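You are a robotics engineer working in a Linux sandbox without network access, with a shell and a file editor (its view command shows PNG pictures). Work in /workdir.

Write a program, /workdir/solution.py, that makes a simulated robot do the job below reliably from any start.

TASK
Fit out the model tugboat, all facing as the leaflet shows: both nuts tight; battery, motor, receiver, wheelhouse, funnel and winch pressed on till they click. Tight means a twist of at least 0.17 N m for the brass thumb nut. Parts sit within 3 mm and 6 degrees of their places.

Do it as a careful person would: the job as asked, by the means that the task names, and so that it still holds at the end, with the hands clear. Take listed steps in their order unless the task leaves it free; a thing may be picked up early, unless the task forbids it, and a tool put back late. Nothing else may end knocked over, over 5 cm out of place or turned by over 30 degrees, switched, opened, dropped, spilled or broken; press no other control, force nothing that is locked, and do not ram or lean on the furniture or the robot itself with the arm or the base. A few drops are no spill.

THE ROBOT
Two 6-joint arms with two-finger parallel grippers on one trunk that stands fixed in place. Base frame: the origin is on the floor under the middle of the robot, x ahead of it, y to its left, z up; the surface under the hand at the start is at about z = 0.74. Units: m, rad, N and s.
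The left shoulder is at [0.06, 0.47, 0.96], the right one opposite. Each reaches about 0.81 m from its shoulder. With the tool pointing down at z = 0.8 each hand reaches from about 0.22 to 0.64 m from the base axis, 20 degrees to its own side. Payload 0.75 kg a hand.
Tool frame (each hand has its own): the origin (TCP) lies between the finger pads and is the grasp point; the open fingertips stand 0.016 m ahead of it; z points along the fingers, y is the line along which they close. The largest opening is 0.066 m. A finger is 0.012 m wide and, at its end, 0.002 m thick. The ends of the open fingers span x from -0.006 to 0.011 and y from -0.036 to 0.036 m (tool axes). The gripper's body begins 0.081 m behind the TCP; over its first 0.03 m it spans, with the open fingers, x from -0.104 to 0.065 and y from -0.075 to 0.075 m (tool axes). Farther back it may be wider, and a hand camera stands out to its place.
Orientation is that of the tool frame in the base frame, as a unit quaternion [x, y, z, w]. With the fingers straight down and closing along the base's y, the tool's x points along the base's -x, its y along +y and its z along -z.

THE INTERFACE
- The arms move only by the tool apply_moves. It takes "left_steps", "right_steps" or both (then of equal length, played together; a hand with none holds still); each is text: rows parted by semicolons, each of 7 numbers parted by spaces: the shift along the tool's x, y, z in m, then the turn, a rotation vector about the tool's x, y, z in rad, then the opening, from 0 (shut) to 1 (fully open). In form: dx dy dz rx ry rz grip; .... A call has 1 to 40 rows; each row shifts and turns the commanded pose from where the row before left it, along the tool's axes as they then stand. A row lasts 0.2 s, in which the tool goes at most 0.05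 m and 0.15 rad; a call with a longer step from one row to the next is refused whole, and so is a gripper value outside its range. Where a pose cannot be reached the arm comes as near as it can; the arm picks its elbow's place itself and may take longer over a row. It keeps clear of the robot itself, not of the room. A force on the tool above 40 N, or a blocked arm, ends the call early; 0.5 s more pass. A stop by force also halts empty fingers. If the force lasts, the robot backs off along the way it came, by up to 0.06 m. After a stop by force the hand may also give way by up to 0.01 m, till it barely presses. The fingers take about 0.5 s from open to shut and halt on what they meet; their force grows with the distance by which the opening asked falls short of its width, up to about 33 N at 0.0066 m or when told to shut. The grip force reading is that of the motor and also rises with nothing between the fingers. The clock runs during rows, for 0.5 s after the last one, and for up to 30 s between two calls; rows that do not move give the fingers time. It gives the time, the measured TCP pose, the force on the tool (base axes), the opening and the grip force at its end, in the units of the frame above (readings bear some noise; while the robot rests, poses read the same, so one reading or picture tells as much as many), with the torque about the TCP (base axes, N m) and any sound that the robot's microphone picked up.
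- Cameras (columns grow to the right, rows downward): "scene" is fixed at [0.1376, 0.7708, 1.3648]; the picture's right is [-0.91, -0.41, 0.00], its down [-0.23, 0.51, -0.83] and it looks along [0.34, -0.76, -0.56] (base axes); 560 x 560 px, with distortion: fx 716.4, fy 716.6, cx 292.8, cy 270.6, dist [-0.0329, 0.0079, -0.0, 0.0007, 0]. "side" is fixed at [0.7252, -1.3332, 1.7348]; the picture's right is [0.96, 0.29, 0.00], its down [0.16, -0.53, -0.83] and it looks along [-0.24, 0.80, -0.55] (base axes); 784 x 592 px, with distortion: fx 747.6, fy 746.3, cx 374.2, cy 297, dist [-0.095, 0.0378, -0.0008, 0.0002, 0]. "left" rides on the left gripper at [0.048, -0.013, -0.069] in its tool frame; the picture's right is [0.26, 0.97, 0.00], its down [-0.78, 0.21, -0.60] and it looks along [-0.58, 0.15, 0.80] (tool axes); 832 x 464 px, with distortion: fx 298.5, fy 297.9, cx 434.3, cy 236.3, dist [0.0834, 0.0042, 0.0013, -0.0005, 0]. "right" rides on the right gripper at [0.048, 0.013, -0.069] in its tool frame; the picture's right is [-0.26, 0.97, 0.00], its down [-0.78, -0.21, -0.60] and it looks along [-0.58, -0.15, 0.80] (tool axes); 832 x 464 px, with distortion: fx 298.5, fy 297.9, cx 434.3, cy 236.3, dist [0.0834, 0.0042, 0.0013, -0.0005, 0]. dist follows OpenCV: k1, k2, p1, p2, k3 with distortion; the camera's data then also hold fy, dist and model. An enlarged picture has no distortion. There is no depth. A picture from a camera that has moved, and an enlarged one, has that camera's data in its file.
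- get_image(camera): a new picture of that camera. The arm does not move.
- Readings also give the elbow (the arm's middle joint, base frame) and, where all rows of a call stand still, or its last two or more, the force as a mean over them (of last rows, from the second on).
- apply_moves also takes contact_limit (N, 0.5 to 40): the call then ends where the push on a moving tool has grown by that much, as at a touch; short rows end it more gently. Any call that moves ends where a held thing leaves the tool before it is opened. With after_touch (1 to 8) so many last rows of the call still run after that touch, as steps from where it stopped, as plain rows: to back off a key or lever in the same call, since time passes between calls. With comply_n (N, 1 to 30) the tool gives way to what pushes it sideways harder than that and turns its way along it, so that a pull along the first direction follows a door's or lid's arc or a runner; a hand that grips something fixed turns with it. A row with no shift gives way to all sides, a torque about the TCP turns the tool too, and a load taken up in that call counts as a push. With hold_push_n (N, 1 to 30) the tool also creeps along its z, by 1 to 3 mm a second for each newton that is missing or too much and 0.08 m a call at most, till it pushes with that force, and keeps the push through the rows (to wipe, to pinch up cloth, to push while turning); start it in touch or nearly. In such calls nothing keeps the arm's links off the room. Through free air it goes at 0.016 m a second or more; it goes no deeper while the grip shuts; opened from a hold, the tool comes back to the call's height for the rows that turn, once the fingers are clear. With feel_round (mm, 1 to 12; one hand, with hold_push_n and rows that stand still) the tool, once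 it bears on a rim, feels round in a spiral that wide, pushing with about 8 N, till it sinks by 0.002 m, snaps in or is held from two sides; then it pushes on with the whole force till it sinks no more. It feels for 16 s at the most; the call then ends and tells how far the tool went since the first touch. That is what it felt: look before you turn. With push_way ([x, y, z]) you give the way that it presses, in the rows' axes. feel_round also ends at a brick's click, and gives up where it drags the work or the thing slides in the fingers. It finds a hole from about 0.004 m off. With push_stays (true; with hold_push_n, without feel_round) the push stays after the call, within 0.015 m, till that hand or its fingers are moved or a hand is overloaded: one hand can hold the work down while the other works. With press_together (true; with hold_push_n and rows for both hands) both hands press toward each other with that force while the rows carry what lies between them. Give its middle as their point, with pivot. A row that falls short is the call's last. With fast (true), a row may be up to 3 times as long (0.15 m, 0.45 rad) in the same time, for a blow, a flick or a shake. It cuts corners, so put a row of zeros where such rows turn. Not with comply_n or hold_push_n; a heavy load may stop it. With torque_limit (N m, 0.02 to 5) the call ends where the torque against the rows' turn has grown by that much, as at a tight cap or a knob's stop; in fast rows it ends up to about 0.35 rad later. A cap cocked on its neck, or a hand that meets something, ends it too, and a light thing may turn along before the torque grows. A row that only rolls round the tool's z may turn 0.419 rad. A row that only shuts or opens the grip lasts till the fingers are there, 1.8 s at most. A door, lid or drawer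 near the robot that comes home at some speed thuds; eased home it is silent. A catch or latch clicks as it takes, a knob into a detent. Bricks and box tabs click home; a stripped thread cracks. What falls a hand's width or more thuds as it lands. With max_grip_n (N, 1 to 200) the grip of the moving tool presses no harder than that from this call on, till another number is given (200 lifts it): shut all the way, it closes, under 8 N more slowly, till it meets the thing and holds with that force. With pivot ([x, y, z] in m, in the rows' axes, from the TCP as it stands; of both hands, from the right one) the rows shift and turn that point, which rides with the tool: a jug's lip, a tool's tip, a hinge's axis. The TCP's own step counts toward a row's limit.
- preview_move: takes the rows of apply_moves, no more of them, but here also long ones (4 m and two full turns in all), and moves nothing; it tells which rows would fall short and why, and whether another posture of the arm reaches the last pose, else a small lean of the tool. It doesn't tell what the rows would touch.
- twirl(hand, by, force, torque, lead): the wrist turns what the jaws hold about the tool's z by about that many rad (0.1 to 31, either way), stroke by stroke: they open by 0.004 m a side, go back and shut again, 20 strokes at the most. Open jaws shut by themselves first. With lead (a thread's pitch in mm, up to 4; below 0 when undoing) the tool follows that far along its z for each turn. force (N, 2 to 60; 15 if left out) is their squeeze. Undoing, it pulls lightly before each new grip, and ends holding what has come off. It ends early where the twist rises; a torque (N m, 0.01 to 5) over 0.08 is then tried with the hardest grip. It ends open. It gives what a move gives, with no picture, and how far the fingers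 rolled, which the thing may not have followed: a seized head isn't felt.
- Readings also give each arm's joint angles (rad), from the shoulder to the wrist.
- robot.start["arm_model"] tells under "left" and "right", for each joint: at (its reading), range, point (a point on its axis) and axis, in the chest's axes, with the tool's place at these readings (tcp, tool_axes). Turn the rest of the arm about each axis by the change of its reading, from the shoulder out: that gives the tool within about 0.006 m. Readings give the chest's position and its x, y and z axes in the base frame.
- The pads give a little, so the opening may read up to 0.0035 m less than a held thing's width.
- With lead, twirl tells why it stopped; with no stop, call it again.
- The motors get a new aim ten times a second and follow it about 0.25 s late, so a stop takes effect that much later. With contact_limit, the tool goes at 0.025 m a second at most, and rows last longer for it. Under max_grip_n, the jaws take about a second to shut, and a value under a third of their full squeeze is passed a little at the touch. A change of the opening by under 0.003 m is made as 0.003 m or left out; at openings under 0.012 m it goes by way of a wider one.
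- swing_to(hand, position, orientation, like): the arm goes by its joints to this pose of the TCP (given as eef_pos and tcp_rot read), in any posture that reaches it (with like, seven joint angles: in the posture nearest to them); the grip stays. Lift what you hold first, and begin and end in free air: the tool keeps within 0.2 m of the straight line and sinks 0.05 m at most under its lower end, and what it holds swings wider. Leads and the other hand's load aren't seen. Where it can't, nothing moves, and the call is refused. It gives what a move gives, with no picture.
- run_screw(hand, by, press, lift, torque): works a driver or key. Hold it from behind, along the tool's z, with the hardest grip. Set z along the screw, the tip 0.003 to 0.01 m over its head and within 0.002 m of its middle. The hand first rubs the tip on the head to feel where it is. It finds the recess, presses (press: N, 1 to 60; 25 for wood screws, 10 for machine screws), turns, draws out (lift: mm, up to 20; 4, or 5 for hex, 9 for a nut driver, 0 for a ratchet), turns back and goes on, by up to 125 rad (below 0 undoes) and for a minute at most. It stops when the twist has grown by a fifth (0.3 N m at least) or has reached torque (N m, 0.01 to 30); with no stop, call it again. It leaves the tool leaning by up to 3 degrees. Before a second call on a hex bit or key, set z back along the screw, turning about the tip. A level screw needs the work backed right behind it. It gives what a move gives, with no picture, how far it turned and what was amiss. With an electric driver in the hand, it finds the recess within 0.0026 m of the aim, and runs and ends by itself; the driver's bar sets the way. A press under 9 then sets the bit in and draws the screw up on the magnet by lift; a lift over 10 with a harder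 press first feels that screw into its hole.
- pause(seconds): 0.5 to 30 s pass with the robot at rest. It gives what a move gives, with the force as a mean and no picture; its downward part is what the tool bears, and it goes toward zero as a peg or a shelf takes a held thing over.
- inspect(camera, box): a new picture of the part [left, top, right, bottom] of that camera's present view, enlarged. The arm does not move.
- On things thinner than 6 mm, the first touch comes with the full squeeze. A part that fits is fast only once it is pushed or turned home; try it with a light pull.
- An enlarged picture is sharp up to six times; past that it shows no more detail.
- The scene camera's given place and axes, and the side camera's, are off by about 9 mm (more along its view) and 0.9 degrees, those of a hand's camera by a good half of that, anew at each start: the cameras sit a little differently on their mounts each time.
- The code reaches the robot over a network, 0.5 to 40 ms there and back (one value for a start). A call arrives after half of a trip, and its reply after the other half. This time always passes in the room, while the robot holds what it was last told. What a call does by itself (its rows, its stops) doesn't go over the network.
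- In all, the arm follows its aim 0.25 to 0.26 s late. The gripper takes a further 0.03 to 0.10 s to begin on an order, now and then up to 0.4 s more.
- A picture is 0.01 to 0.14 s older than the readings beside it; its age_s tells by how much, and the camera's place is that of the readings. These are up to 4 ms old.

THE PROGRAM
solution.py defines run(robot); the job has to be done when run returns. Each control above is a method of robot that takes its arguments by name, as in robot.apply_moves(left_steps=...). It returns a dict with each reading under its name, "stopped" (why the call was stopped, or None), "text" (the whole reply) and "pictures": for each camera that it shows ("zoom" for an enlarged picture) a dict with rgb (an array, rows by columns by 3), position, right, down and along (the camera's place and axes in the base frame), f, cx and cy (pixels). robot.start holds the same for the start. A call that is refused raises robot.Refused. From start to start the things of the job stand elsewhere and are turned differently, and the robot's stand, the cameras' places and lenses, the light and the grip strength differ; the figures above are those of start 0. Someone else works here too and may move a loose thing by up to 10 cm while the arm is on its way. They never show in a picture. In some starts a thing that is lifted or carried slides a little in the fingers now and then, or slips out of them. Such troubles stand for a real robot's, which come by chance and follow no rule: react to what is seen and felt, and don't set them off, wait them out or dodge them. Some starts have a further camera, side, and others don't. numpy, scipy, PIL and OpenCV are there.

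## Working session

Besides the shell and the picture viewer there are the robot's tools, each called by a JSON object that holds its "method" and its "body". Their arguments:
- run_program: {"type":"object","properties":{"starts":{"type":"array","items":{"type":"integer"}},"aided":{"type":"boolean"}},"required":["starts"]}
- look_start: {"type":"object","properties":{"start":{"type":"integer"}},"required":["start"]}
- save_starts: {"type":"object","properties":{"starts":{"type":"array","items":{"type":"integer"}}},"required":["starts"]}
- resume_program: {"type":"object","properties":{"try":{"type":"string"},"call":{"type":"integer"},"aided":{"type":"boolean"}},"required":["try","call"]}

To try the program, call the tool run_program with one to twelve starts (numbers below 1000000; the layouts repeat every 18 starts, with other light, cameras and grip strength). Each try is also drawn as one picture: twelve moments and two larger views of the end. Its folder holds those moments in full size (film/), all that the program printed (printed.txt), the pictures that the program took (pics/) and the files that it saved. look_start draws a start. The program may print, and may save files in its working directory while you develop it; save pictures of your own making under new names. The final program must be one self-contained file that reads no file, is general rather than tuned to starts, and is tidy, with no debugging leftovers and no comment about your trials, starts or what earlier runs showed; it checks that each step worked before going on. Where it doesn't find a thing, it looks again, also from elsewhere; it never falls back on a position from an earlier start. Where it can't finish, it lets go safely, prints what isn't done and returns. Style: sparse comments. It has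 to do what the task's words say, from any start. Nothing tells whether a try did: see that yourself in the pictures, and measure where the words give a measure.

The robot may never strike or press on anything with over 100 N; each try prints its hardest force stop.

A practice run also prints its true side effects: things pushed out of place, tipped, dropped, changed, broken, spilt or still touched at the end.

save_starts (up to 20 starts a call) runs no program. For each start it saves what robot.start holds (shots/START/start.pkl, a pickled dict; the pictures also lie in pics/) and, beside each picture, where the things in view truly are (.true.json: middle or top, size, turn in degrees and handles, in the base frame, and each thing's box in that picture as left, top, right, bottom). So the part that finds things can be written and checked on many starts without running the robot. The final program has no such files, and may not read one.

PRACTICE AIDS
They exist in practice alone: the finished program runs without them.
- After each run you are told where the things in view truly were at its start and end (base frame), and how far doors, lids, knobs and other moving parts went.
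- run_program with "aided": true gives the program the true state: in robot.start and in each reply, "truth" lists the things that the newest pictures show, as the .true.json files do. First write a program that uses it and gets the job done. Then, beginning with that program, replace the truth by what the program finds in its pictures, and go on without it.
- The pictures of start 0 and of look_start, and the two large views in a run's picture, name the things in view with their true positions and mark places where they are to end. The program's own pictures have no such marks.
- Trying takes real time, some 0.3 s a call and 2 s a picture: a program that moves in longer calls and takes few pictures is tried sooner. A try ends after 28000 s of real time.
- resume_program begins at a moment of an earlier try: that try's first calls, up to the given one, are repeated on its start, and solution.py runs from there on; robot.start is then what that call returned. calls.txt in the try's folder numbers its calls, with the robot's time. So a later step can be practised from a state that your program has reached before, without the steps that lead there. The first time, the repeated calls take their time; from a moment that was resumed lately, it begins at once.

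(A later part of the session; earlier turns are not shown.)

View /workdir/v/m0.png

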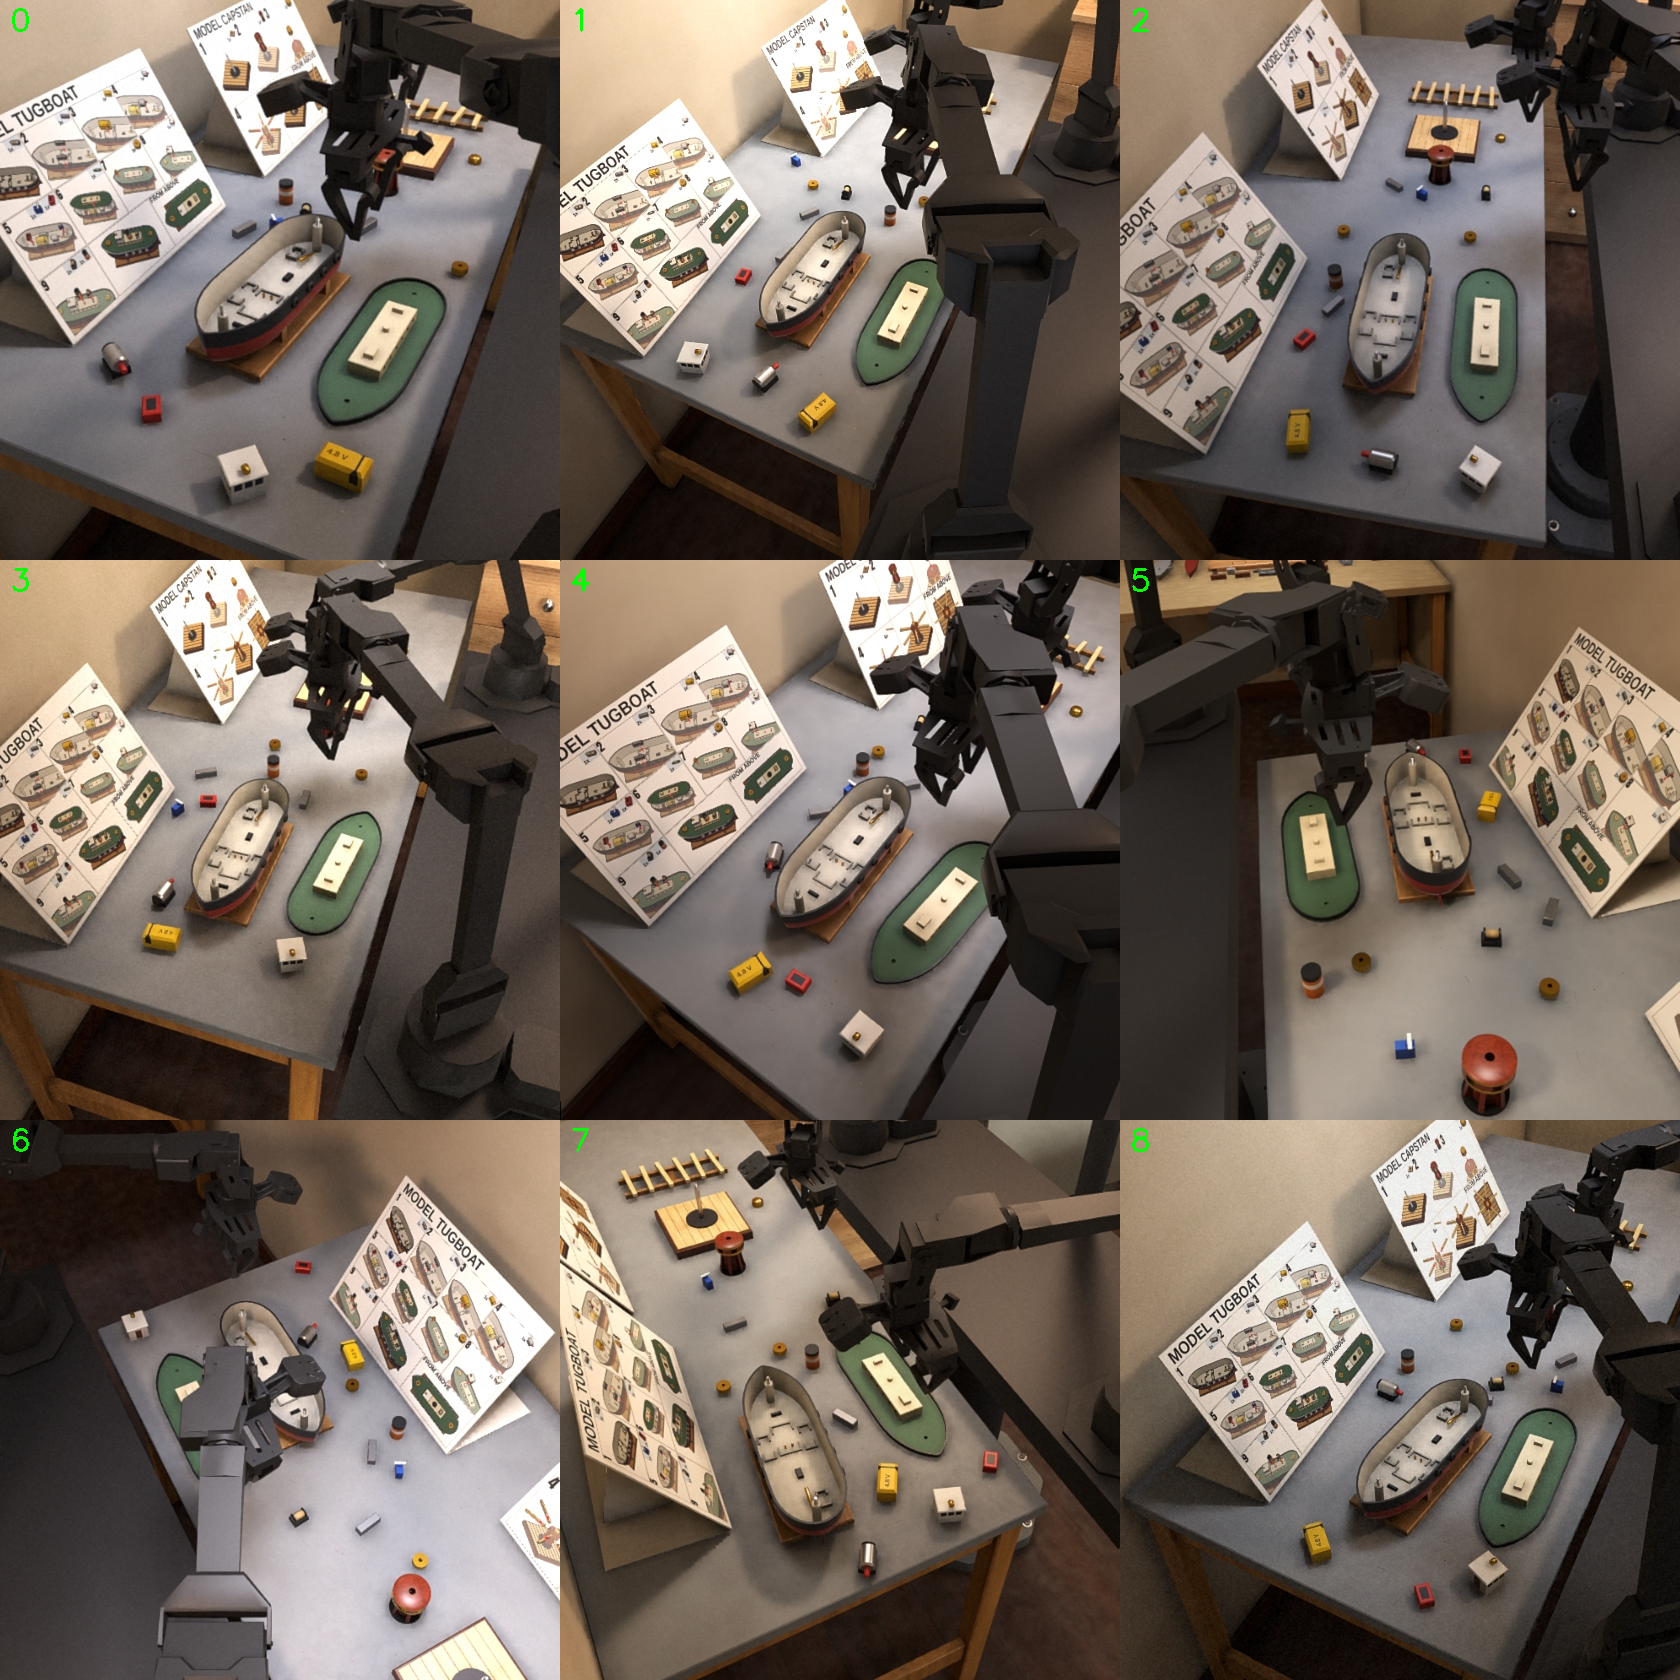

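View /workdir/v/m1.png

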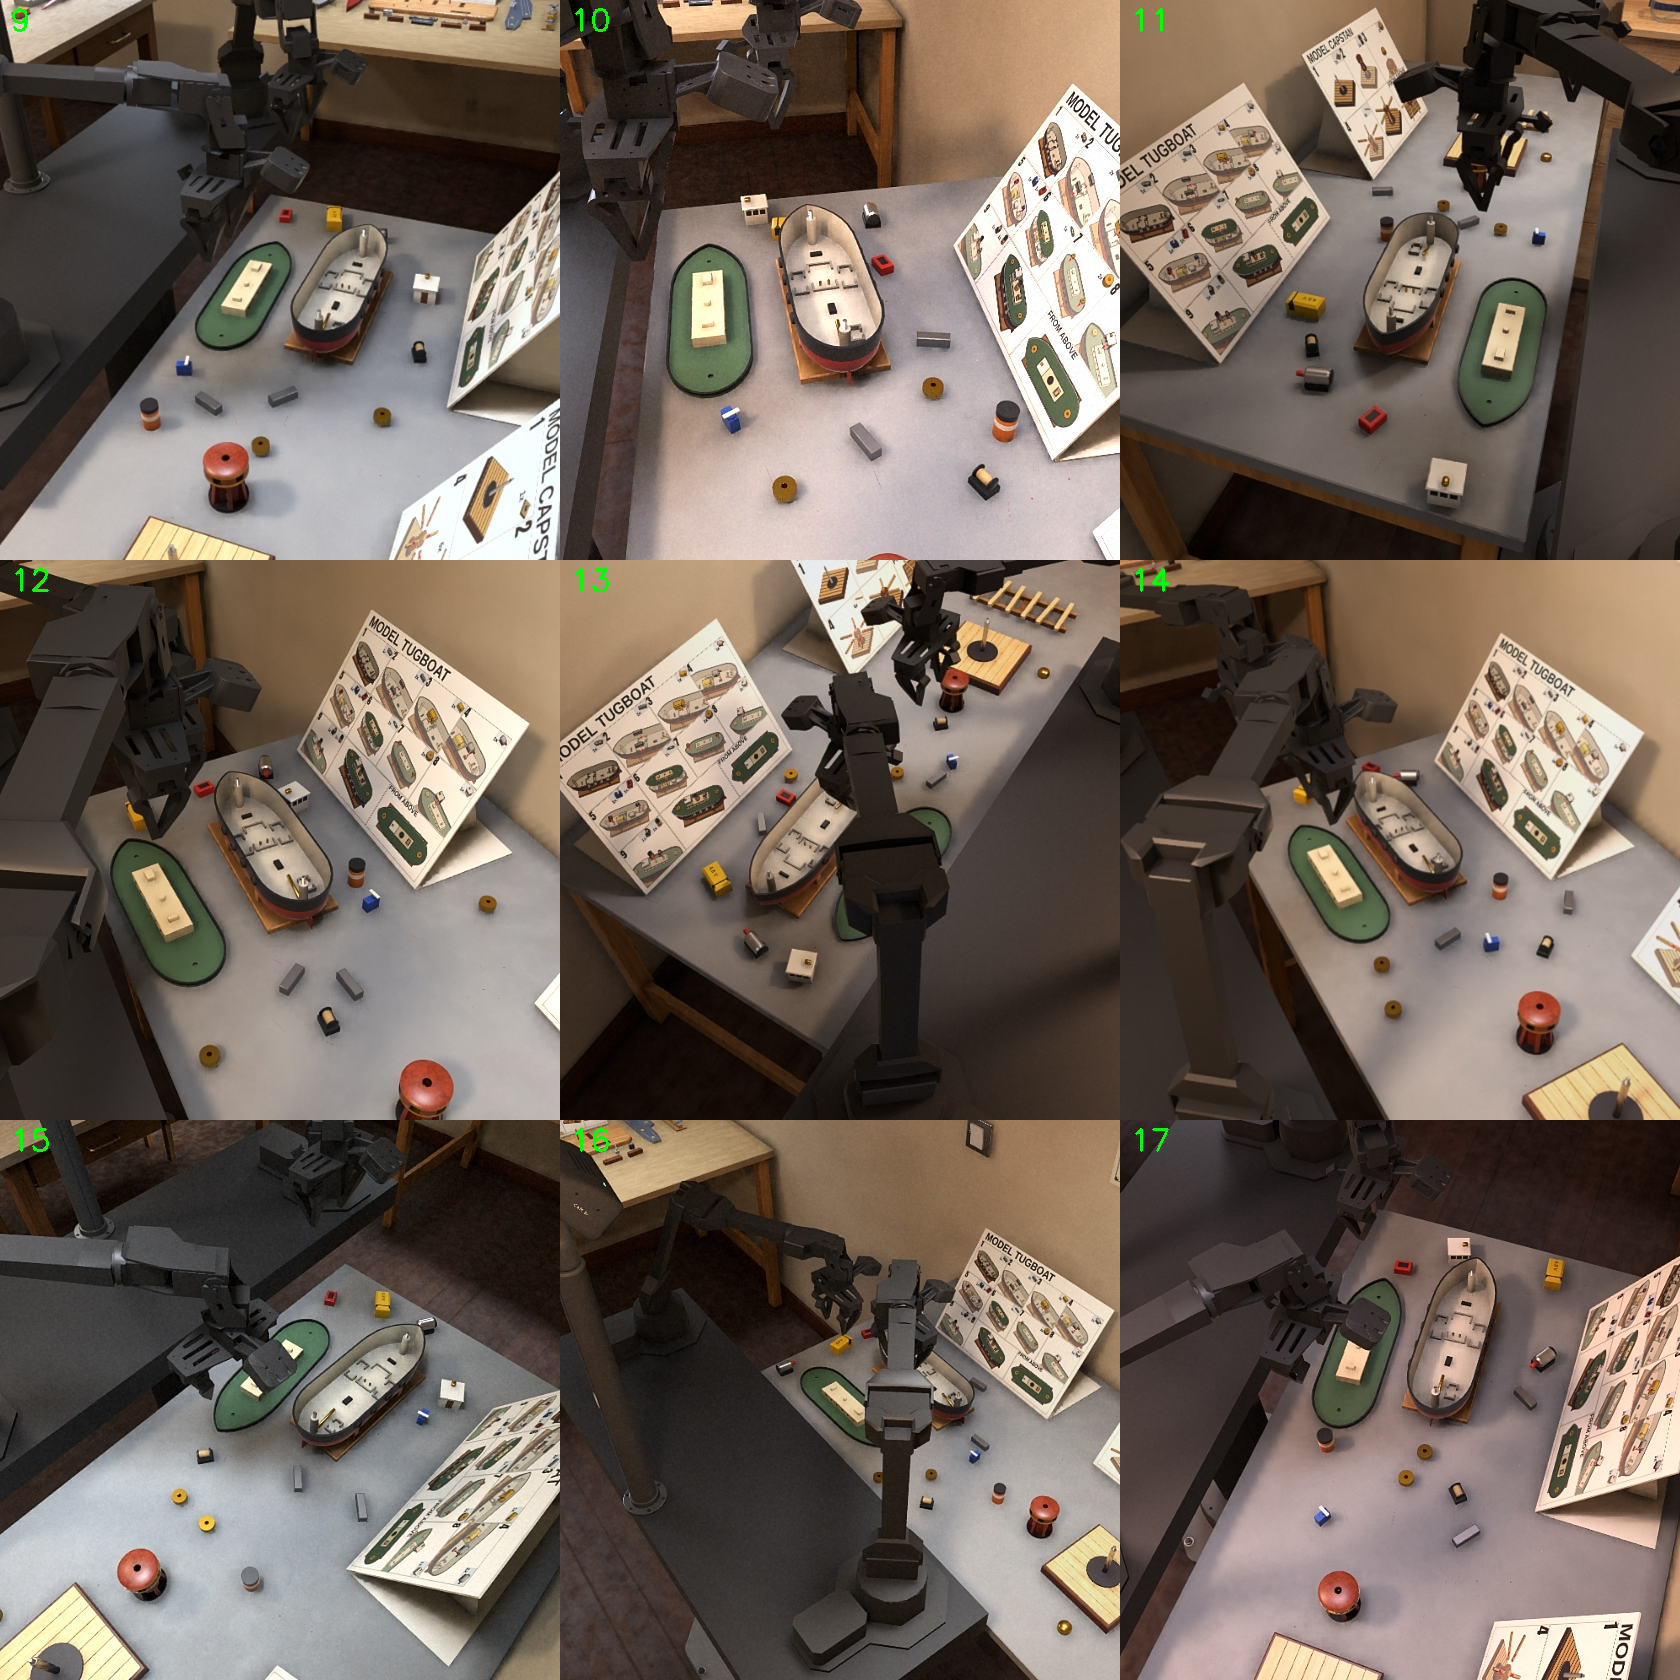

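```bash
cd /workdir; cat > tab.py <<'E'
import json,glob,pickle,numpy as np
rows={}
for s in range(18):
    T={}
    for f in glob.glob(f'shots/{s}/pics/*.true.json'):
        for t in json.load(open(f))['things']:
            T[(t['name'],tuple(t['centre']))]=t
    for k,t in sorted(T.items()):
        rows.setdefault(t['name'],[]).append((s,t['centre'],t['yaw'],t['size'],t['tilt']))
for n,r in rows.items():
    print(n, set(tuple(x[3]) for x in r), set(x[4] for x in r))
    print('   '+'; '.join(f"{s}:{c[0]:.3f},{c[1]:.3f},{c[2]:.3f} {y:.0f}" for s,c,y,_,_ in r))
for s in range(18):
    d=pickle.load(open(f'shots/{s}/start.pkl','rb'))
    print(s,d['left_eef_pos'],d['right_eef_pos'],d['chest position'],d['chest axes'][0],d['arm_model']['left']['point'][1],d['arm_model']['right']['point'][1],d['pictures']['left']['f'],d['pictures']['left']['cx'],d['pictures']['right']['f'],d['pictures']['side']['position'])
E
python3 tab.py
cat > solution.py <<'E'
import numpy as np
def run(robot):
    for cam, boxes in {'scene': [[340,60,560,350],[360,80,460,180],[420,110,520,210],[460,150,560,250],[340,130,440,230],[390,170,490,270],[440,200,540,300],[370,220,470,320],[295,140,395,240]]}.items():
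        for b in boxes:
            r=robot.inspect(camera=cam, box=b)
            z=r['pictures']['zoom']
            print({k:(v if k!='rgb' else v.shape) for k,v in z.items()})
    print(r['text'])
    print([m for m in dir(robot) if not m.startswith('_')])
E
```

```text
ballast bar {(0.044, 0.014, 0.016)} {0}
   0:0.428,-0.240,0.748 72; 0:0.611,-0.144,0.748 -109; 1:0.569,0.021,0.748 86; 1:0.585,-0.119,0.748 -122; 2:0.591,-0.237,0.748 -35; 2:0.630,0.138,0.748 61; 3:0.412,-0.048,0.748 -86; 3:0.632,-0.060,0.748 33; 4:0.495,-0.081,0.748 -131; 4:0.590,0.069,0.748 -133; 5:0.584,-0.020,0.748 -73; 5:0.617,-0.105,0.748 56; 6:0.462,-0.142,0.748 9; 6:0.541,-0.025,0.748 56; 7:0.416,0.189,0.748 117; 7:0.502,-0.117,0.748 2; 8:0.350,-0.176,0.748 59; 8:0.455,0.001,0.748 14; 9:0.349,-0.351,0.748 159; 9:0.449,-0.301,0.748 49; 10:0.463,-0.089,0.748 -67; 10:0.584,0.060,0.748 -15; 11:0.421,-0.233,0.748 50; 11:0.626,-0.293,0.748 -156; 12:0.398,-0.157,0.748 -149; 12:0.463,-0.201,0.748 94; 13:0.317,-0.132,0.748 75; 13:0.542,0.139,0.748 132; 14:0.478,-0.220,0.748 -170; 14:0.699,-0.249,0.748 -129; 15:0.495,-0.109,0.748 -46; 15:0.607,-0.077,0.748 -45; 16:0.502,-0.244,0.748 -86; 16:0.630,-0.099,0.748 98; 17:0.586,-0.179,0.748 -128; 17:0.607,0.091,0.748 148
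blue rudder servo {(0.023, 0.02, 0.029)} {0}
   0:0.564,-0.173,0.754 40; 1:0.715,-0.284,0.754 -17; 2:0.523,-0.207,0.754 -27; 3:0.638,0.065,0.754 -110; 4:0.577,-0.004,0.754 -99; 5:0.365,-0.274,0.754 -8; 6:0.563,-0.081,0.754 61; 7:0.509,-0.255,0.754 -79; 8:0.340,-0.093,0.754 9; 9:0.283,-0.298,0.754 17; 10:0.313,-0.032,0.754 -65; 11:0.279,-0.219,0.754 12; 12:0.566,-0.092,0.754 7; 13:0.312,-0.185,0.754 143; 14:0.531,-0.267,0.754 163; 15:0.582,0.137,0.754 -80; 16:0.460,-0.271,0.754 -174; 17:0.363,-0.226,0.754 63
brass thumb nut {(0.025, 0.025, 0.016)} {0}
   0:0.254,-0.175,0.748 144; 0:0.470,-0.180,0.748 79; 1:0.362,-0.268,0.748 -23; 1:0.627,-0.216,0.748 -80; 2:0.405,-0.087,0.748 -17; 2:0.663,-0.062,0.748 -127; 3:0.322,-0.160,0.748 84; 3:0.527,-0.199,0.748 -48; 4:0.306,-0.163,0.748 -49; 4:0.592,-0.123,0.748 141; 5:0.335,-0.135,0.748 -30; 5:0.563,-0.231,0.748 -55; 6:0.502,-0.239,0.748 6; 6:0.583,0.115,0.748 172; 7:0.451,-0.014,0.748 142; 7:0.576,0.029,0.748 145; 8:0.435,-0.104,0.748 -127; 8:0.590,-0.180,0.748 -145; 9:0.454,-0.404,0.748 151; 9:0.600,-0.292,0.748 -151; 10:0.366,-0.136,0.748 -109; 10:0.559,-0.026,0.748 146; 11:0.355,-0.229,0.748 143; 11:0.485,-0.277,0.748 -141; 12:0.254,-0.213,0.748 -165; 12:0.721,-0.176,0.748 77; 13:0.389,-0.102,0.748 37; 13:0.564,0.013,0.748 -115; 14:0.335,-0.303,0.748 -64; 14:0.359,-0.219,0.748 -67; 15:0.374,-0.267,0.748 69; 15:0.442,-0.268,0.748 -133; 16:0.250,-0.187,0.748 144; 16:0.348,-0.250,0.748 59; 17:0.464,-0.119,0.748 -35; 17:0.478,-0.065,0.748 47
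capstan drum {(0.058, 0.058, 0.076)} {0}
   0:0.443,-0.390,0.778 -90; 1:0.443,-0.390,0.778 -90; 2:0.493,-0.290,0.778 -90; 3:0.443,-0.290,0.778 -90; 4:0.443,-0.290,0.778 -90; 5:0.443,-0.340,0.778 -90; 6:0.443,-0.290,0.778 -90; 7:0.443,-0.290,0.778 -90; 8:0.443,-0.290,0.778 -90; 9:0.443,-0.490,0.778 -90; 10:0.443,-0.290,0.778 -90; 11:0.443,-0.390,0.778 -90; 12:0.443,-0.390,0.778 -90; 13:0.393,-0.340,0.778 -90; 14:0.493,-0.440,0.778 -90; 15:0.443,-0.390,0.778 -90; 17:0.443,-0.340,0.778 -90
drive motor {(0.049, 0.026, 0.031)} {0}
   0:0.604,0.227,0.755 147; 1:0.439,0.293,0.755 -103; 2:0.490,0.410,0.755 -5; 3:0.569,0.270,0.755 -96; 4:0.591,0.203,0.755 117; 5:0.524,0.364,0.755 -67; 6:0.569,0.258,0.755 30; 7:0.507,0.452,0.755 59; 8:0.611,0.062,0.755 175; 9:0.463,0.168,0.755 -158; 10:0.562,0.374,0.755 89; 11:0.530,0.244,0.755 10; 12:0.571,0.282,0.755 -112; 13:0.404,0.346,0.755 -18; 14:0.624,0.199,0.755 150; 15:0.455,0.321,0.755 -121; 16:0.279,0.238,0.755 -6; 17:0.613,0.170,0.755 -121
green tugboat deck {(0.328, 0.113, 0.029)} {0}
   0:0.310,0.040,0.754 -94; 1:0.281,0.069,0.754 -91; 2:0.357,0.159,0.754 -88; 3:0.299,0.108,0.754 85; 4:0.314,0.120,0.754 -96; 5:0.299,0.121,0.754 -90; 6:0.301,0.186,0.754 -92; 7:0.311,0.162,0.754 -90; 8:0.314,0.127,0.754 -88; 9:0.296,-0.069,0.754 -88; 10:0.290,0.181,0.754 -90; 11:0.288,0.078,0.754 -88; 12:0.287,0.060,0.754 -89; 13:0.280,0.097,0.754 -91; 14:0.375,0.003,0.754 -91; 15:0.304,0.028,0.754 96; 16:0.325,0.039,0.754 92; 17:0.300,0.094,0.754 -85
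open tugboat hull {(0.327, 0.119, 0.096)} {0}
   0:0.473,0.038,0.788 -96; 1:0.462,0.078,0.788 -91; 2:0.519,0.167,0.788 -88; 3:0.468,0.161,0.788 -90; 4:0.483,0.145,0.788 -89; 5:0.474,0.096,0.788 -94; 6:0.451,0.183,0.788 89; 7:0.534,0.239,0.788 84; 8:0.476,0.198,0.788 -97; 9:0.470,-0.060,0.788 -91; 10:0.455,0.152,0.788 -88; 11:0.453,0.032,0.788 -86; 12:0.468,0.062,0.788 -92; 13:0.426,0.137,0.788 -90; 14:0.518,0.011,0.788 -90; 15:0.469,0.096,0.788 -92; 16:0.509,-0.023,0.788 -91; 17:0.461,0.141,0.788 -86
orange funnel {(0.026, 0.026, 0.042)} {0}
   0:0.591,-0.271,0.761 119; 1:0.409,-0.175,0.761 -108; 2:0.641,0.078,0.761 -70; 3:0.501,-0.112,0.761 6; 4:0.591,-0.066,0.761 -119; 5:0.269,-0.159,0.761 133; 6:0.604,-0.011,0.761 98; 7:0.409,0.041,0.761 59; 8:0.620,-0.020,0.761 -111; 9:0.286,-0.411,0.761 67; 10:0.623,-0.101,0.761 -48; 11:0.559,-0.138,0.761 176; 12:0.575,-0.035,0.761 177; 13:0.534,-0.161,0.761 120; 14:0.611,-0.171,0.761 27; 15:0.558,-0.284,0.761 -160; 16:0.425,-0.383,0.761 -72; 17:0.318,-0.104,0.761 -176
planked capstan base {(0.17, 0.17, 0.116)} {0}
   0:0.453,-0.550,0.798 -90; 3:0.453,-0.450,0.798 -90; 4:0.453,-0.450,0.798 -90; 7:0.453,-0.450,0.798 -90; 8:0.453,-0.450,0.798 -90; 9:0.453,-0.650,0.798 -90
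red radio receiver {(0.022, 0.032, 0.016)} {0}
   0:0.525,0.272,0.748 34; 1:0.611,0.111,0.748 9; 2:0.659,0.218,0.748 153; 3:0.593,0.020,0.748 -72; 4:0.422,0.349,0.748 94; 5:0.615,0.331,0.748 -11; 6:0.648,0.427,0.748 -126; 7:0.244,0.375,0.748 143; 8:0.362,0.418,0.748 43; 9:0.272,0.192,0.748 -170; 10:0.553,0.236,0.748 16; 11:0.426,0.281,0.748 156; 12:0.449,0.290,0.748 -84; 13:0.540,0.064,0.748 90; 14:0.578,0.269,0.748 24; 15:0.258,0.261,0.748 -153; 16:0.529,0.225,0.748 74; 17:0.309,0.293,0.748 -81
towing winch {(0.02, 0.028, 0.026)} {0}
   0:0.536,-0.232,0.753 12; 1:0.540,-0.221,0.753 11; 2:0.383,-0.238,0.753 -174; 3:0.459,-0.038,0.753 62; 4:0.567,-0.245,0.753 -166; 5:0.518,-0.132,0.753 74; 6:0.365,-0.076,0.753 96; 7:0.302,-0.097,0.753 -101; 8:0.445,-0.049,0.753 -57; 9:0.621,-0.137,0.753 -159; 10:0.577,-0.166,0.753 24; 11:0.562,0.184,0.753 -150; 12:0.409,-0.238,0.753 175; 13:0.381,-0.268,0.753 133; 14:0.604,-0.313,0.753 124; 15:0.346,-0.187,0.753 -36; 16:0.291,-0.304,0.753 40; 17:0.552,-0.115,0.753 -138
white wheelhouse {(0.043, 0.043, 0.043)} {0}
   0:0.377,0.324,0.762 -44; 1:0.572,0.320,0.762 18; 2:0.349,0.406,0.762 152; 3:0.319,0.332,0.762 -64; 4:0.299,0.364,0.762 -95; 5:0.391,0.352,0.762 -69; 6:0.273,0.436,0.762 -95; 7:0.352,0.421,0.762 -110; 8:0.294,0.348,0.762 66; 9:0.598,0.023,0.762 -84; 10:0.370,0.418,0.762 1; 11:0.306,0.348,0.762 -83; 12:0.576,0.179,0.762 9; 13:0.307,0.342,0.762 22; 14:0.312,0.265,0.762 146; 15:0.594,0.209,0.762 -61; 16:0.665,0.195,0.762 -117; 17:0.400,0.357,0.762 -160
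yellow battery pack {(0.056, 0.03, 0.029)} {0}
   0:0.283,0.266,0.754 176; 1:0.330,0.319,0.754 71; 2:0.614,0.386,0.754 -76; 3:0.531,0.362,0.754 7; 4:0.486,0.380,0.754 -109; 5:0.607,0.152,0.754 -121; 6:0.618,0.174,0.754 78; 7:0.415,0.339,0.754 -120; 8:0.550,0.413,0.754 -42; 9:0.372,0.206,0.754 106; 10:0.422,0.355,0.754 173; 11:0.610,0.107,0.754 1; 12:0.319,0.269,0.754 89; 13:0.533,0.283,0.754 156; 14:0.430,0.254,0.754 -150; 15:0.356,0.317,0.754 -55; 16:0.441,0.225,0.754 13; 17:0.587,0.368,0.754 -84
brass crown nut {(0.026, 0.026, 0.017)} {0}
   3:0.313,-0.480,0.748 90; 7:0.313,-0.480,0.748 90; 8:0.313,-0.480,0.748 90
tugboat leaflet {(0.42, 0.193, 0.265)} {0}
   6:0.753,0.119,0.873 -90; 10:0.765,0.056,0.873 -92; 12:0.748,0.111,0.873 -92; 13:0.710,0.158,0.873 -93; 15:0.756,0.034,0.873 -92
0 [0.3259, 0.1357, 0.9928] [0.3726, -0.1875, 1.0021] [0.0001, -0.0, 0.9599] [1.0, 0.0004, 0.0] [0.06, 0.47, 0.0] [0.06, -0.47, 0.0] 298.5 434.3 298.5 [ 0.7252 -1.3332  1.7348]
1 [0.2733, 0.093, 1.066] [0.3295, -0.1262, 1.0527] [-0.0, -0.0, 0.9601] [1.0, 0.0004, 0.0] [0.06, 0.47, 0.0] [0.06, -0.47, 0.0] 298.5 434.3 298.5 [ 0.0995 -0.9435  1.6737]
2 [0.2698, 0.1045, 1.0657] [0.3329, -0.1169, 1.0352] [0.0001, 0.0001, 0.9602] [1.0, 0.0, 0.0] [0.06, 0.47, 0.0] [0.06, -0.47, 0.0] 298.5 434.3 298.5 [ 0.7533 -0.5006  1.4948]
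3 [0.3154, 0.1605, 1.0663] [0.3992, -0.1184, 0.9676] [-0.0001, -0.0, 0.96] [1.0, 0.0, 0.0] [0.06, 0.47, 0.0] [0.06, -0.47, 0.0] 298.5 434.3 298.5 [ 0.7511 -0.3971  1.5516]
4 [0.3335, 0.1147, 1.0314] [0.335, -0.1087, 1.0218] [0.0, 0.0001, 0.96] [1.0, 0.0, 0.0] [0.06, 0.47, 0.0] [0.06, -0.47, 0.0] 298.5 434.3 298.5 [ 0.537  -0.5115  1.5162]
5 [0.3191, 0.1514, 1.0156] [0.3328, -0.117, 1.0134] [0.0001, 0.0001, 0.96] [1.0, 0.0, 0.0] [0.06, 0.47, 0.0] [0.06, -0.47, 0.0] 298.5 434.3 298.5 [0.1793 0.7361 1.3963]
6 [0.4206, 0.2642, 1.0319] [0.275, -0.0872, 1.0522] [0.0001, 0.0, 0.9599] [1.0, 0.0004, 0.0] [0.06, 0.47, 0.0] [0.06, -0.47, 0.0] 298.5 434.3 298.5 [ 0.7614 -0.2941  1.6314]
7 [0.4058, 0.3746, 1.0445] [0.3403, -0.089, 0.9688] [-0.0001, 0.0001, 0.9602] [1.0, 0.0, 0.0] [0.06, 0.47, 0.0] [0.06, -0.47, 0.0] 298.5 434.3 298.5 [0.0883 0.151  2.0832]
8 [0.3195, 0.1499, 1.0446] [0.3262, -0.1336, 0.9897] [0.0001, -0.0001, 0.96] [1.0, 0.0, 0.0] [0.06, 0.47, 0.0] [0.06, -0.47, 0.0] 298.5 434.3 298.5 [ 0.687  -0.4596  1.4821]
9 [0.349, 0.0484, 1.0255] [0.3641, -0.3035, 1.0164] [0.0001, -0.0001, 0.96] [1.0, 0.0, 0.0] [0.06, 0.47, 0.0] [0.06, -0.47, 0.0] 298.5 434.3 298.5 [0.2245 0.5959 1.3522]
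10 [0.4105, 0.2556, 1.0107] [0.28, -0.0695, 1.0549] [-0.0, -0.0003, 0.96] [1.0, 0.0, 0.0] [0.06, 0.47, 0.0] [0.06, -0.47, 0.0] 298.5 434.3 298.5 [0.2324 0.8046 1.3531]
11 [0.3315, 0.1218, 1.0354] [0.2623, -0.1204, 1.0892] [-0.0001, 0.0, 0.9599] [1.0, 0.0, 0.0] [0.06, 0.47, 0.0] [0.06, -0.47, 0.0] 298.5 434.3 298.5 [ 0.3389 -1.0042  1.5695]
12 [0.3434, 0.0795, 0.968] [0.2629, -0.1198, 1.08] [0.0002, 0.0, 0.96] [1.0, 0.0, 0.0] [0.06, 0.47, 0.0] [0.06, -0.47, 0.0] 298.5 434.3 298.5 [0.3161 0.7286 1.4918]
13 [0.323, 0.1428, 1.0005] [0.3404, -0.0922, 1.0081] [-0.0, 0.0, 0.96] [1.0, 0.0, 0.0] [0.06, 0.47, 0.0] [0.06, -0.47, 0.0] 298.5 434.3 298.5 [0.5032 0.6925 1.4544]
14 [0.2834, 0.0543, 1.0521] [0.3126, -0.1645, 1.0532] [0.0001, 0.0001, 0.9601] [1.0, 0.0, 0.0] [0.06, 0.47, 0.0] [0.06, -0.47, 0.0] 298.5 434.3 298.5 [ 0.8155 -0.4128  1.5951]
15 [0.3124, 0.1645, 1.0524] [0.3916, -0.1412, 0.9696] [-0.0001, 0.0001, 0.9602] [1.0, 0.0, 0.0] [0.06, 0.47, 0.0] [0.06, -0.47, 0.0] 298.5 434.3 298.5 [-0.2037  0.8406  2.1207]
16 [0.3396, 0.0952, 0.9685] [0.2965, -0.193, 1.0869] [-0.0002, 0.0001, 0.9599] [1.0, 0.0, 0.0] [0.06, 0.47, 0.0] [0.06, -0.47, 0.0] 298.5 434.3 298.5 [ 0.163  -0.7012  1.5382]
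17 [0.3221, 0.1442, 1.0377] [0.3331, -0.1153, 1.0367] [-0.0, -0.0001, 0.9601] [1.0, 0.0004, 0.0] [0.06, 0.47, 0.0] [0.06, -0.47, 0.0] 298.5 434.3 298.5 [0.2563 0.6592 1.4759]
```

{"method": "run_program", "body": {"starts": [12]}}

```text
start 12: the program ran to its end; ended at 0 s after 9 calls; force stops 0; side effects: none; picture: runs/002_start12/film.png
truly, at the start (base frame, m): open tugboat hull middle [0.468, 0.062, 0.788], turned -92.0 degrees; green tugboat deck middle [0.287, 0.06, 0.754], turned -89.0 degrees; blue rudder servo middle [0.566, -0.092, 0.754], turned 7.0 degrees; ballast bar middle [0.463, -0.201, 0.748], turned 94.0 degrees; ballast bar middle [0.398, -0.157, 0.748], turned -149.0 degrees; yellow battery pack middle [0.319, 0.269, 0.754], turned 89.0 degrees; drive motor middle [0.571, 0.282, 0.755], turned -112.0 degrees; red radio receiver middle [0.449, 0.29, 0.748], turned -84.0 degrees; brass thumb nut middle [0.721, -0.176, 0.748], turned 77.0 degrees; brass thumb nut middle [0.254, -0.213, 0.748], turned -165.0 degrees; white wheelhouse middle [0.576, 0.179, 0.762], turned 9.0 degrees; orange funnel middle [0.575, -0.035, 0.761], turned 177.0 degrees; towing winch middle [0.409, -0.238, 0.753], turned 175.0 degrees; tugboat leaflet middle [0.748, 0.111, 0.873], turned -92.0 degrees; capstan drum middle [0.443, -0.39, 0.778], turned -90.0 degrees
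truly, at the end (base frame, m): open tugboat hull middle [0.468, 0.062, 0.788], turned -92.0 degrees; green tugboat deck middle [0.287, 0.06, 0.754], turned -89.0 degrees; blue rudder servo middle [0.566, -0.092, 0.754], turned 7.0 degrees; ballast bar middle [0.463, -0.201, 0.748], turned 94.0 degrees; ballast bar middle [0.398, -0.157, 0.748], turned -149.0 degrees; yellow battery pack middle [0.319, 0.269, 0.754], turned 89.0 degrees; drive motor middle [0.571, 0.282, 0.755], turned -112.0 degrees; red radio receiver middle [0.449, 0.29, 0.748], turned -84.0 degrees; brass thumb nut middle [0.721, -0.176, 0.748], turned 77.0 degrees; brass thumb nut middle [0.254, -0.213, 0.748], turned -165.0 degrees; white wheelhouse middle [0.576, 0.179, 0.762], turned 9.0 degrees; orange funnel middle [0.575, -0.035, 0.761], turned 177.0 degrees; towing winch middle [0.409, -0.238, 0.753], turned 175.0 degrees; tugboat leaflet middle [0.748, 0.111, 0.873], turned -92.0 degrees; capstan drum middle [0.443, -0.39, 0.778], turned -90.0 degrees
{'position': array([ 0.1539, -0.6402,  1.4918]), 'right': array([ 0.8865, -0.4627,  0.    ]), 'down': array([-0.3117, -0.5971, -0.7391]), 'along': array([ 0.342 ,  0.6553, -0.6736]), 'f': 1275.5, 'cx': -11.2, 'cy': 406.9, 'age_s': 0.102, 'rgb': (560, 560, 3)}
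{'position': array([ 0.1539, -0.6402,  1.4918]), 'right': array([ 0.8865, -0.4627,  0.    ]), 'down': array([-0.3117, -0.5971, -0.7391]), 'along': array([ 0.342 ,  0.6553, -0.6736]), 'f': 3697.0, 'cx': -373.6, 'cy': 1064.0, 'age_s': 0.075, 'rgb': (560, 560, 3)}
{'position': array([ 0.1539, -0.6402,  1.4918]), 'right': array([ 0.8865, -0.4627,  0.    ]), 'down': array([-0.3117, -0.5971, -0.7391]), 'along': array([ 0.342 ,  0.6553, -0.6736]), 'f': 3690.8, 'cx': -707.0, 'cy': 896.0, 'age_s': 0.115, 'rgb': (560, 560, 3)}
{'position': array([ 0.1539, -0.6402,  1.4918]), 'right': array([ 0.8865, -0.4627,  0.    ]), 'down': array([-0.3117, -0.5971, -0.7391]), 'along': array([ 0.342 ,  0.6553, -0.6736]), 'f': 3681.5, 'cx': -927.2, 'cy': 672.8, 'age_s': 0.088, 'rgb': (560, 560, 3)}
{'position': array([ 0.1539, -0.6402,  1.4918]), 'right': array([ 0.8865, -0.4627,  0.    ]), 'down': array([-0.3117, -0.5971, -0.7391]), 'along': array([ 0.342 ,  0.6553, -0.6736]), 'f': 3709.4, 'cx': -263.3, 'cy': 786.4, 'age_s': 0.061, 'rgb': (560, 560, 3)}
{'position': array([ 0.1539, -0.6402,  1.4918]), 'right': array([ 0.8865, -0.4627,  0.    ]), 'down': array([-0.3117, -0.5971, -0.7391]), 'along': array([ 0.342 ,  0.6553, -0.6736]), 'f': 3706.3, 'cx': -542.2, 'cy': 562.8, 'age_s': 0.111, 'rgb': (560, 560, 3)}
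{'position': array([ 0.1539, -0.6402,  1.4918]), 'right': array([ 0.8865, -0.4627,  0.    ]), 'down': array([-0.3117, -0.5971, -0.7391]), 'along': array([ 0.342 ,  0.6553, -0.6736]), 'f': 3693.9, 'cx': -818.9, 'cy': 394.8, 'age_s': 0.084, 'rgb': (560, 560, 3)}
{'position': array([ 0.1539, -0.6402,  1.4918]), 'right': array([ 0.8865, -0.4627,  0.    ]), 'down': array([-0.3117, -0.5971, -0.7391]), 'along': array([ 0.342 ,  0.6553, -0.6736]), 'f': 3712.6, 'cx': -431.2, 'cy': 283.2, 'age_s': 0.057, 'rgb': (560, 560, 3)}
{'position': array([ 0.1539, -0.6402,  1.4918]), 'right': array([ 0.8865, -0.4627,  0.    ]), 'down': array([-0.3117, -0.5971, -0.7391]), 'along': array([ 0.342 ,  0.6553, -0.6736]), 'f': 3715.7, 'cx': -12.1, 'cy': 731.0, 'age_s': 0.097, 'rgb': (560, 560, 3)}
5.59 times; it has an f, cx and cy of its own
['Refused', 'start']
```

```bash
cd /workdir; ls -R runs/002_start12; cat runs/002_start12/calls.txt
```

```text
runs/002_start12:
calls.txt
film
film.png
pics
printed.txt
solution.py

runs/002_start12/film:
00_0s.png
01_0s.png
02_0s.png
03_0s.png
04_0s.png
05_0s.png
06_0s.png
07_0s.png
08_0s.png
09_0s.png
10_0s.png
11_0s.png

runs/002_start12/pics:
000_left.json
000_left.png
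000_right.json
000_right.png
000_scene.json
000_scene.png
000_side.json
000_side.png
001_zoom.json
001_zoom.png
002_zoom.json
002_zoom.png
003_zoom.json
003_zoom.png
004_zoom.json
004_zoom.png
005_zoom.json
005_zoom.png
006_zoom.json
006_zoom.png
007_zoom.json
007_zoom.png
008_zoom.json
008_zoom.png
009_zoom.json
009_zoom.png
1 0.1 s inspect
2 0.1 s inspect
3 0.2 s inspect
4 0.2 s inspect
5 0.2 s inspect
6 0.3 s inspect
7 0.3 s inspect
8 0.4 s inspect
9 0.4 s inspect
```

View /workdir/runs/002_start12/film.png

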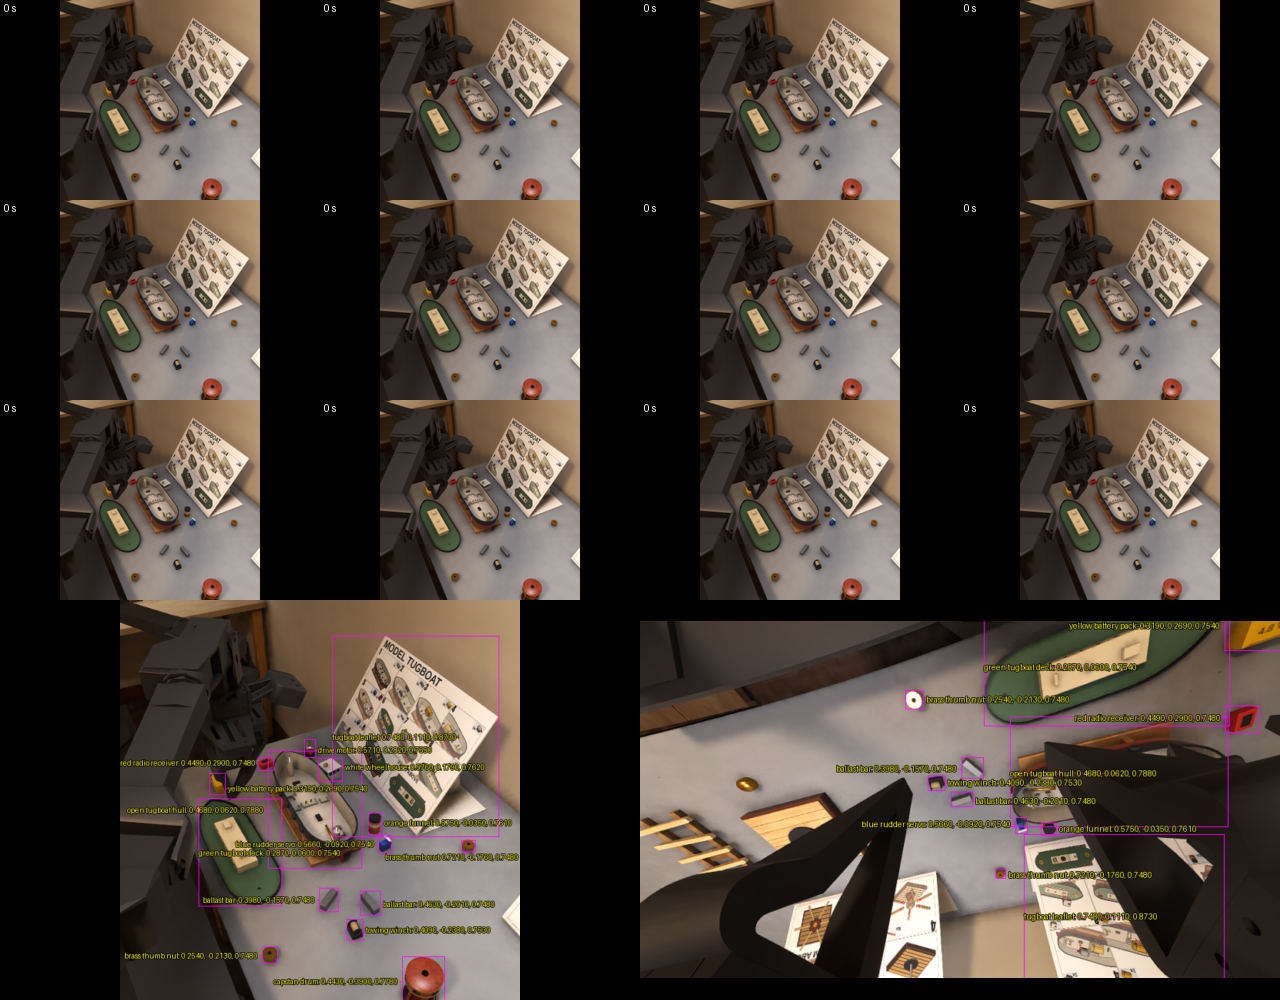

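```bash
cd /workdir; cat > leaf.py <<'E'
import cv2,json,numpy as np
d='runs/002_start12/pics/'
def cam(n):
    j=json.load(open(d+n+'.json')); return j
def ray(j,u,v): return np.array(j['right'])*(u-j['cx'])/j['f']+np.array(j['down'])*(v-j['cy'])/j['f']+np.array(j['along'])
j0=cam('000_scene')
c=np.float32([[371,50],[529,163],[419,328],[296,196]])
W,H=1680,1240
rs=np.array([[(u-j0['cx'])/j0['f'],(v-j0['cy'])/j0['f']] for u,v in c],np.float32)
Hm=cv2.getPerspectiveTransform(np.float32([[0,0],[W,0],[W,H],[0,H]]),rs)
out=np.zeros((H,W,3),np.uint8)
for i in range(1,10):
    j=cam(f'{i:03d}_zoom'); im=cv2.imread(d+f'{i:03d}_zoom.png')
    K=np.array([[j['f'],0,j['cx']],[0,j['f'],j['cy']],[0,0,1]])
    w=cv2.warpPerspective(im,K@Hm,(W,H),flags=cv2.WARP_INVERSE_MAP|cv2.INTER_CUBIC)
    m=cv2.warpPerspective(np.ones((560,560),np.uint8),K@Hm,(W,H),flags=cv2.WARP_INVERSE_MAP|cv2.INTER_NEAREST)
    m=cv2.erode(m,np.ones((9,9)))>0
    out[m]=w[m]
cv2.imwrite('v/leaf.png',out)
E
python3 leaf.py
```

```text
(no output)
```

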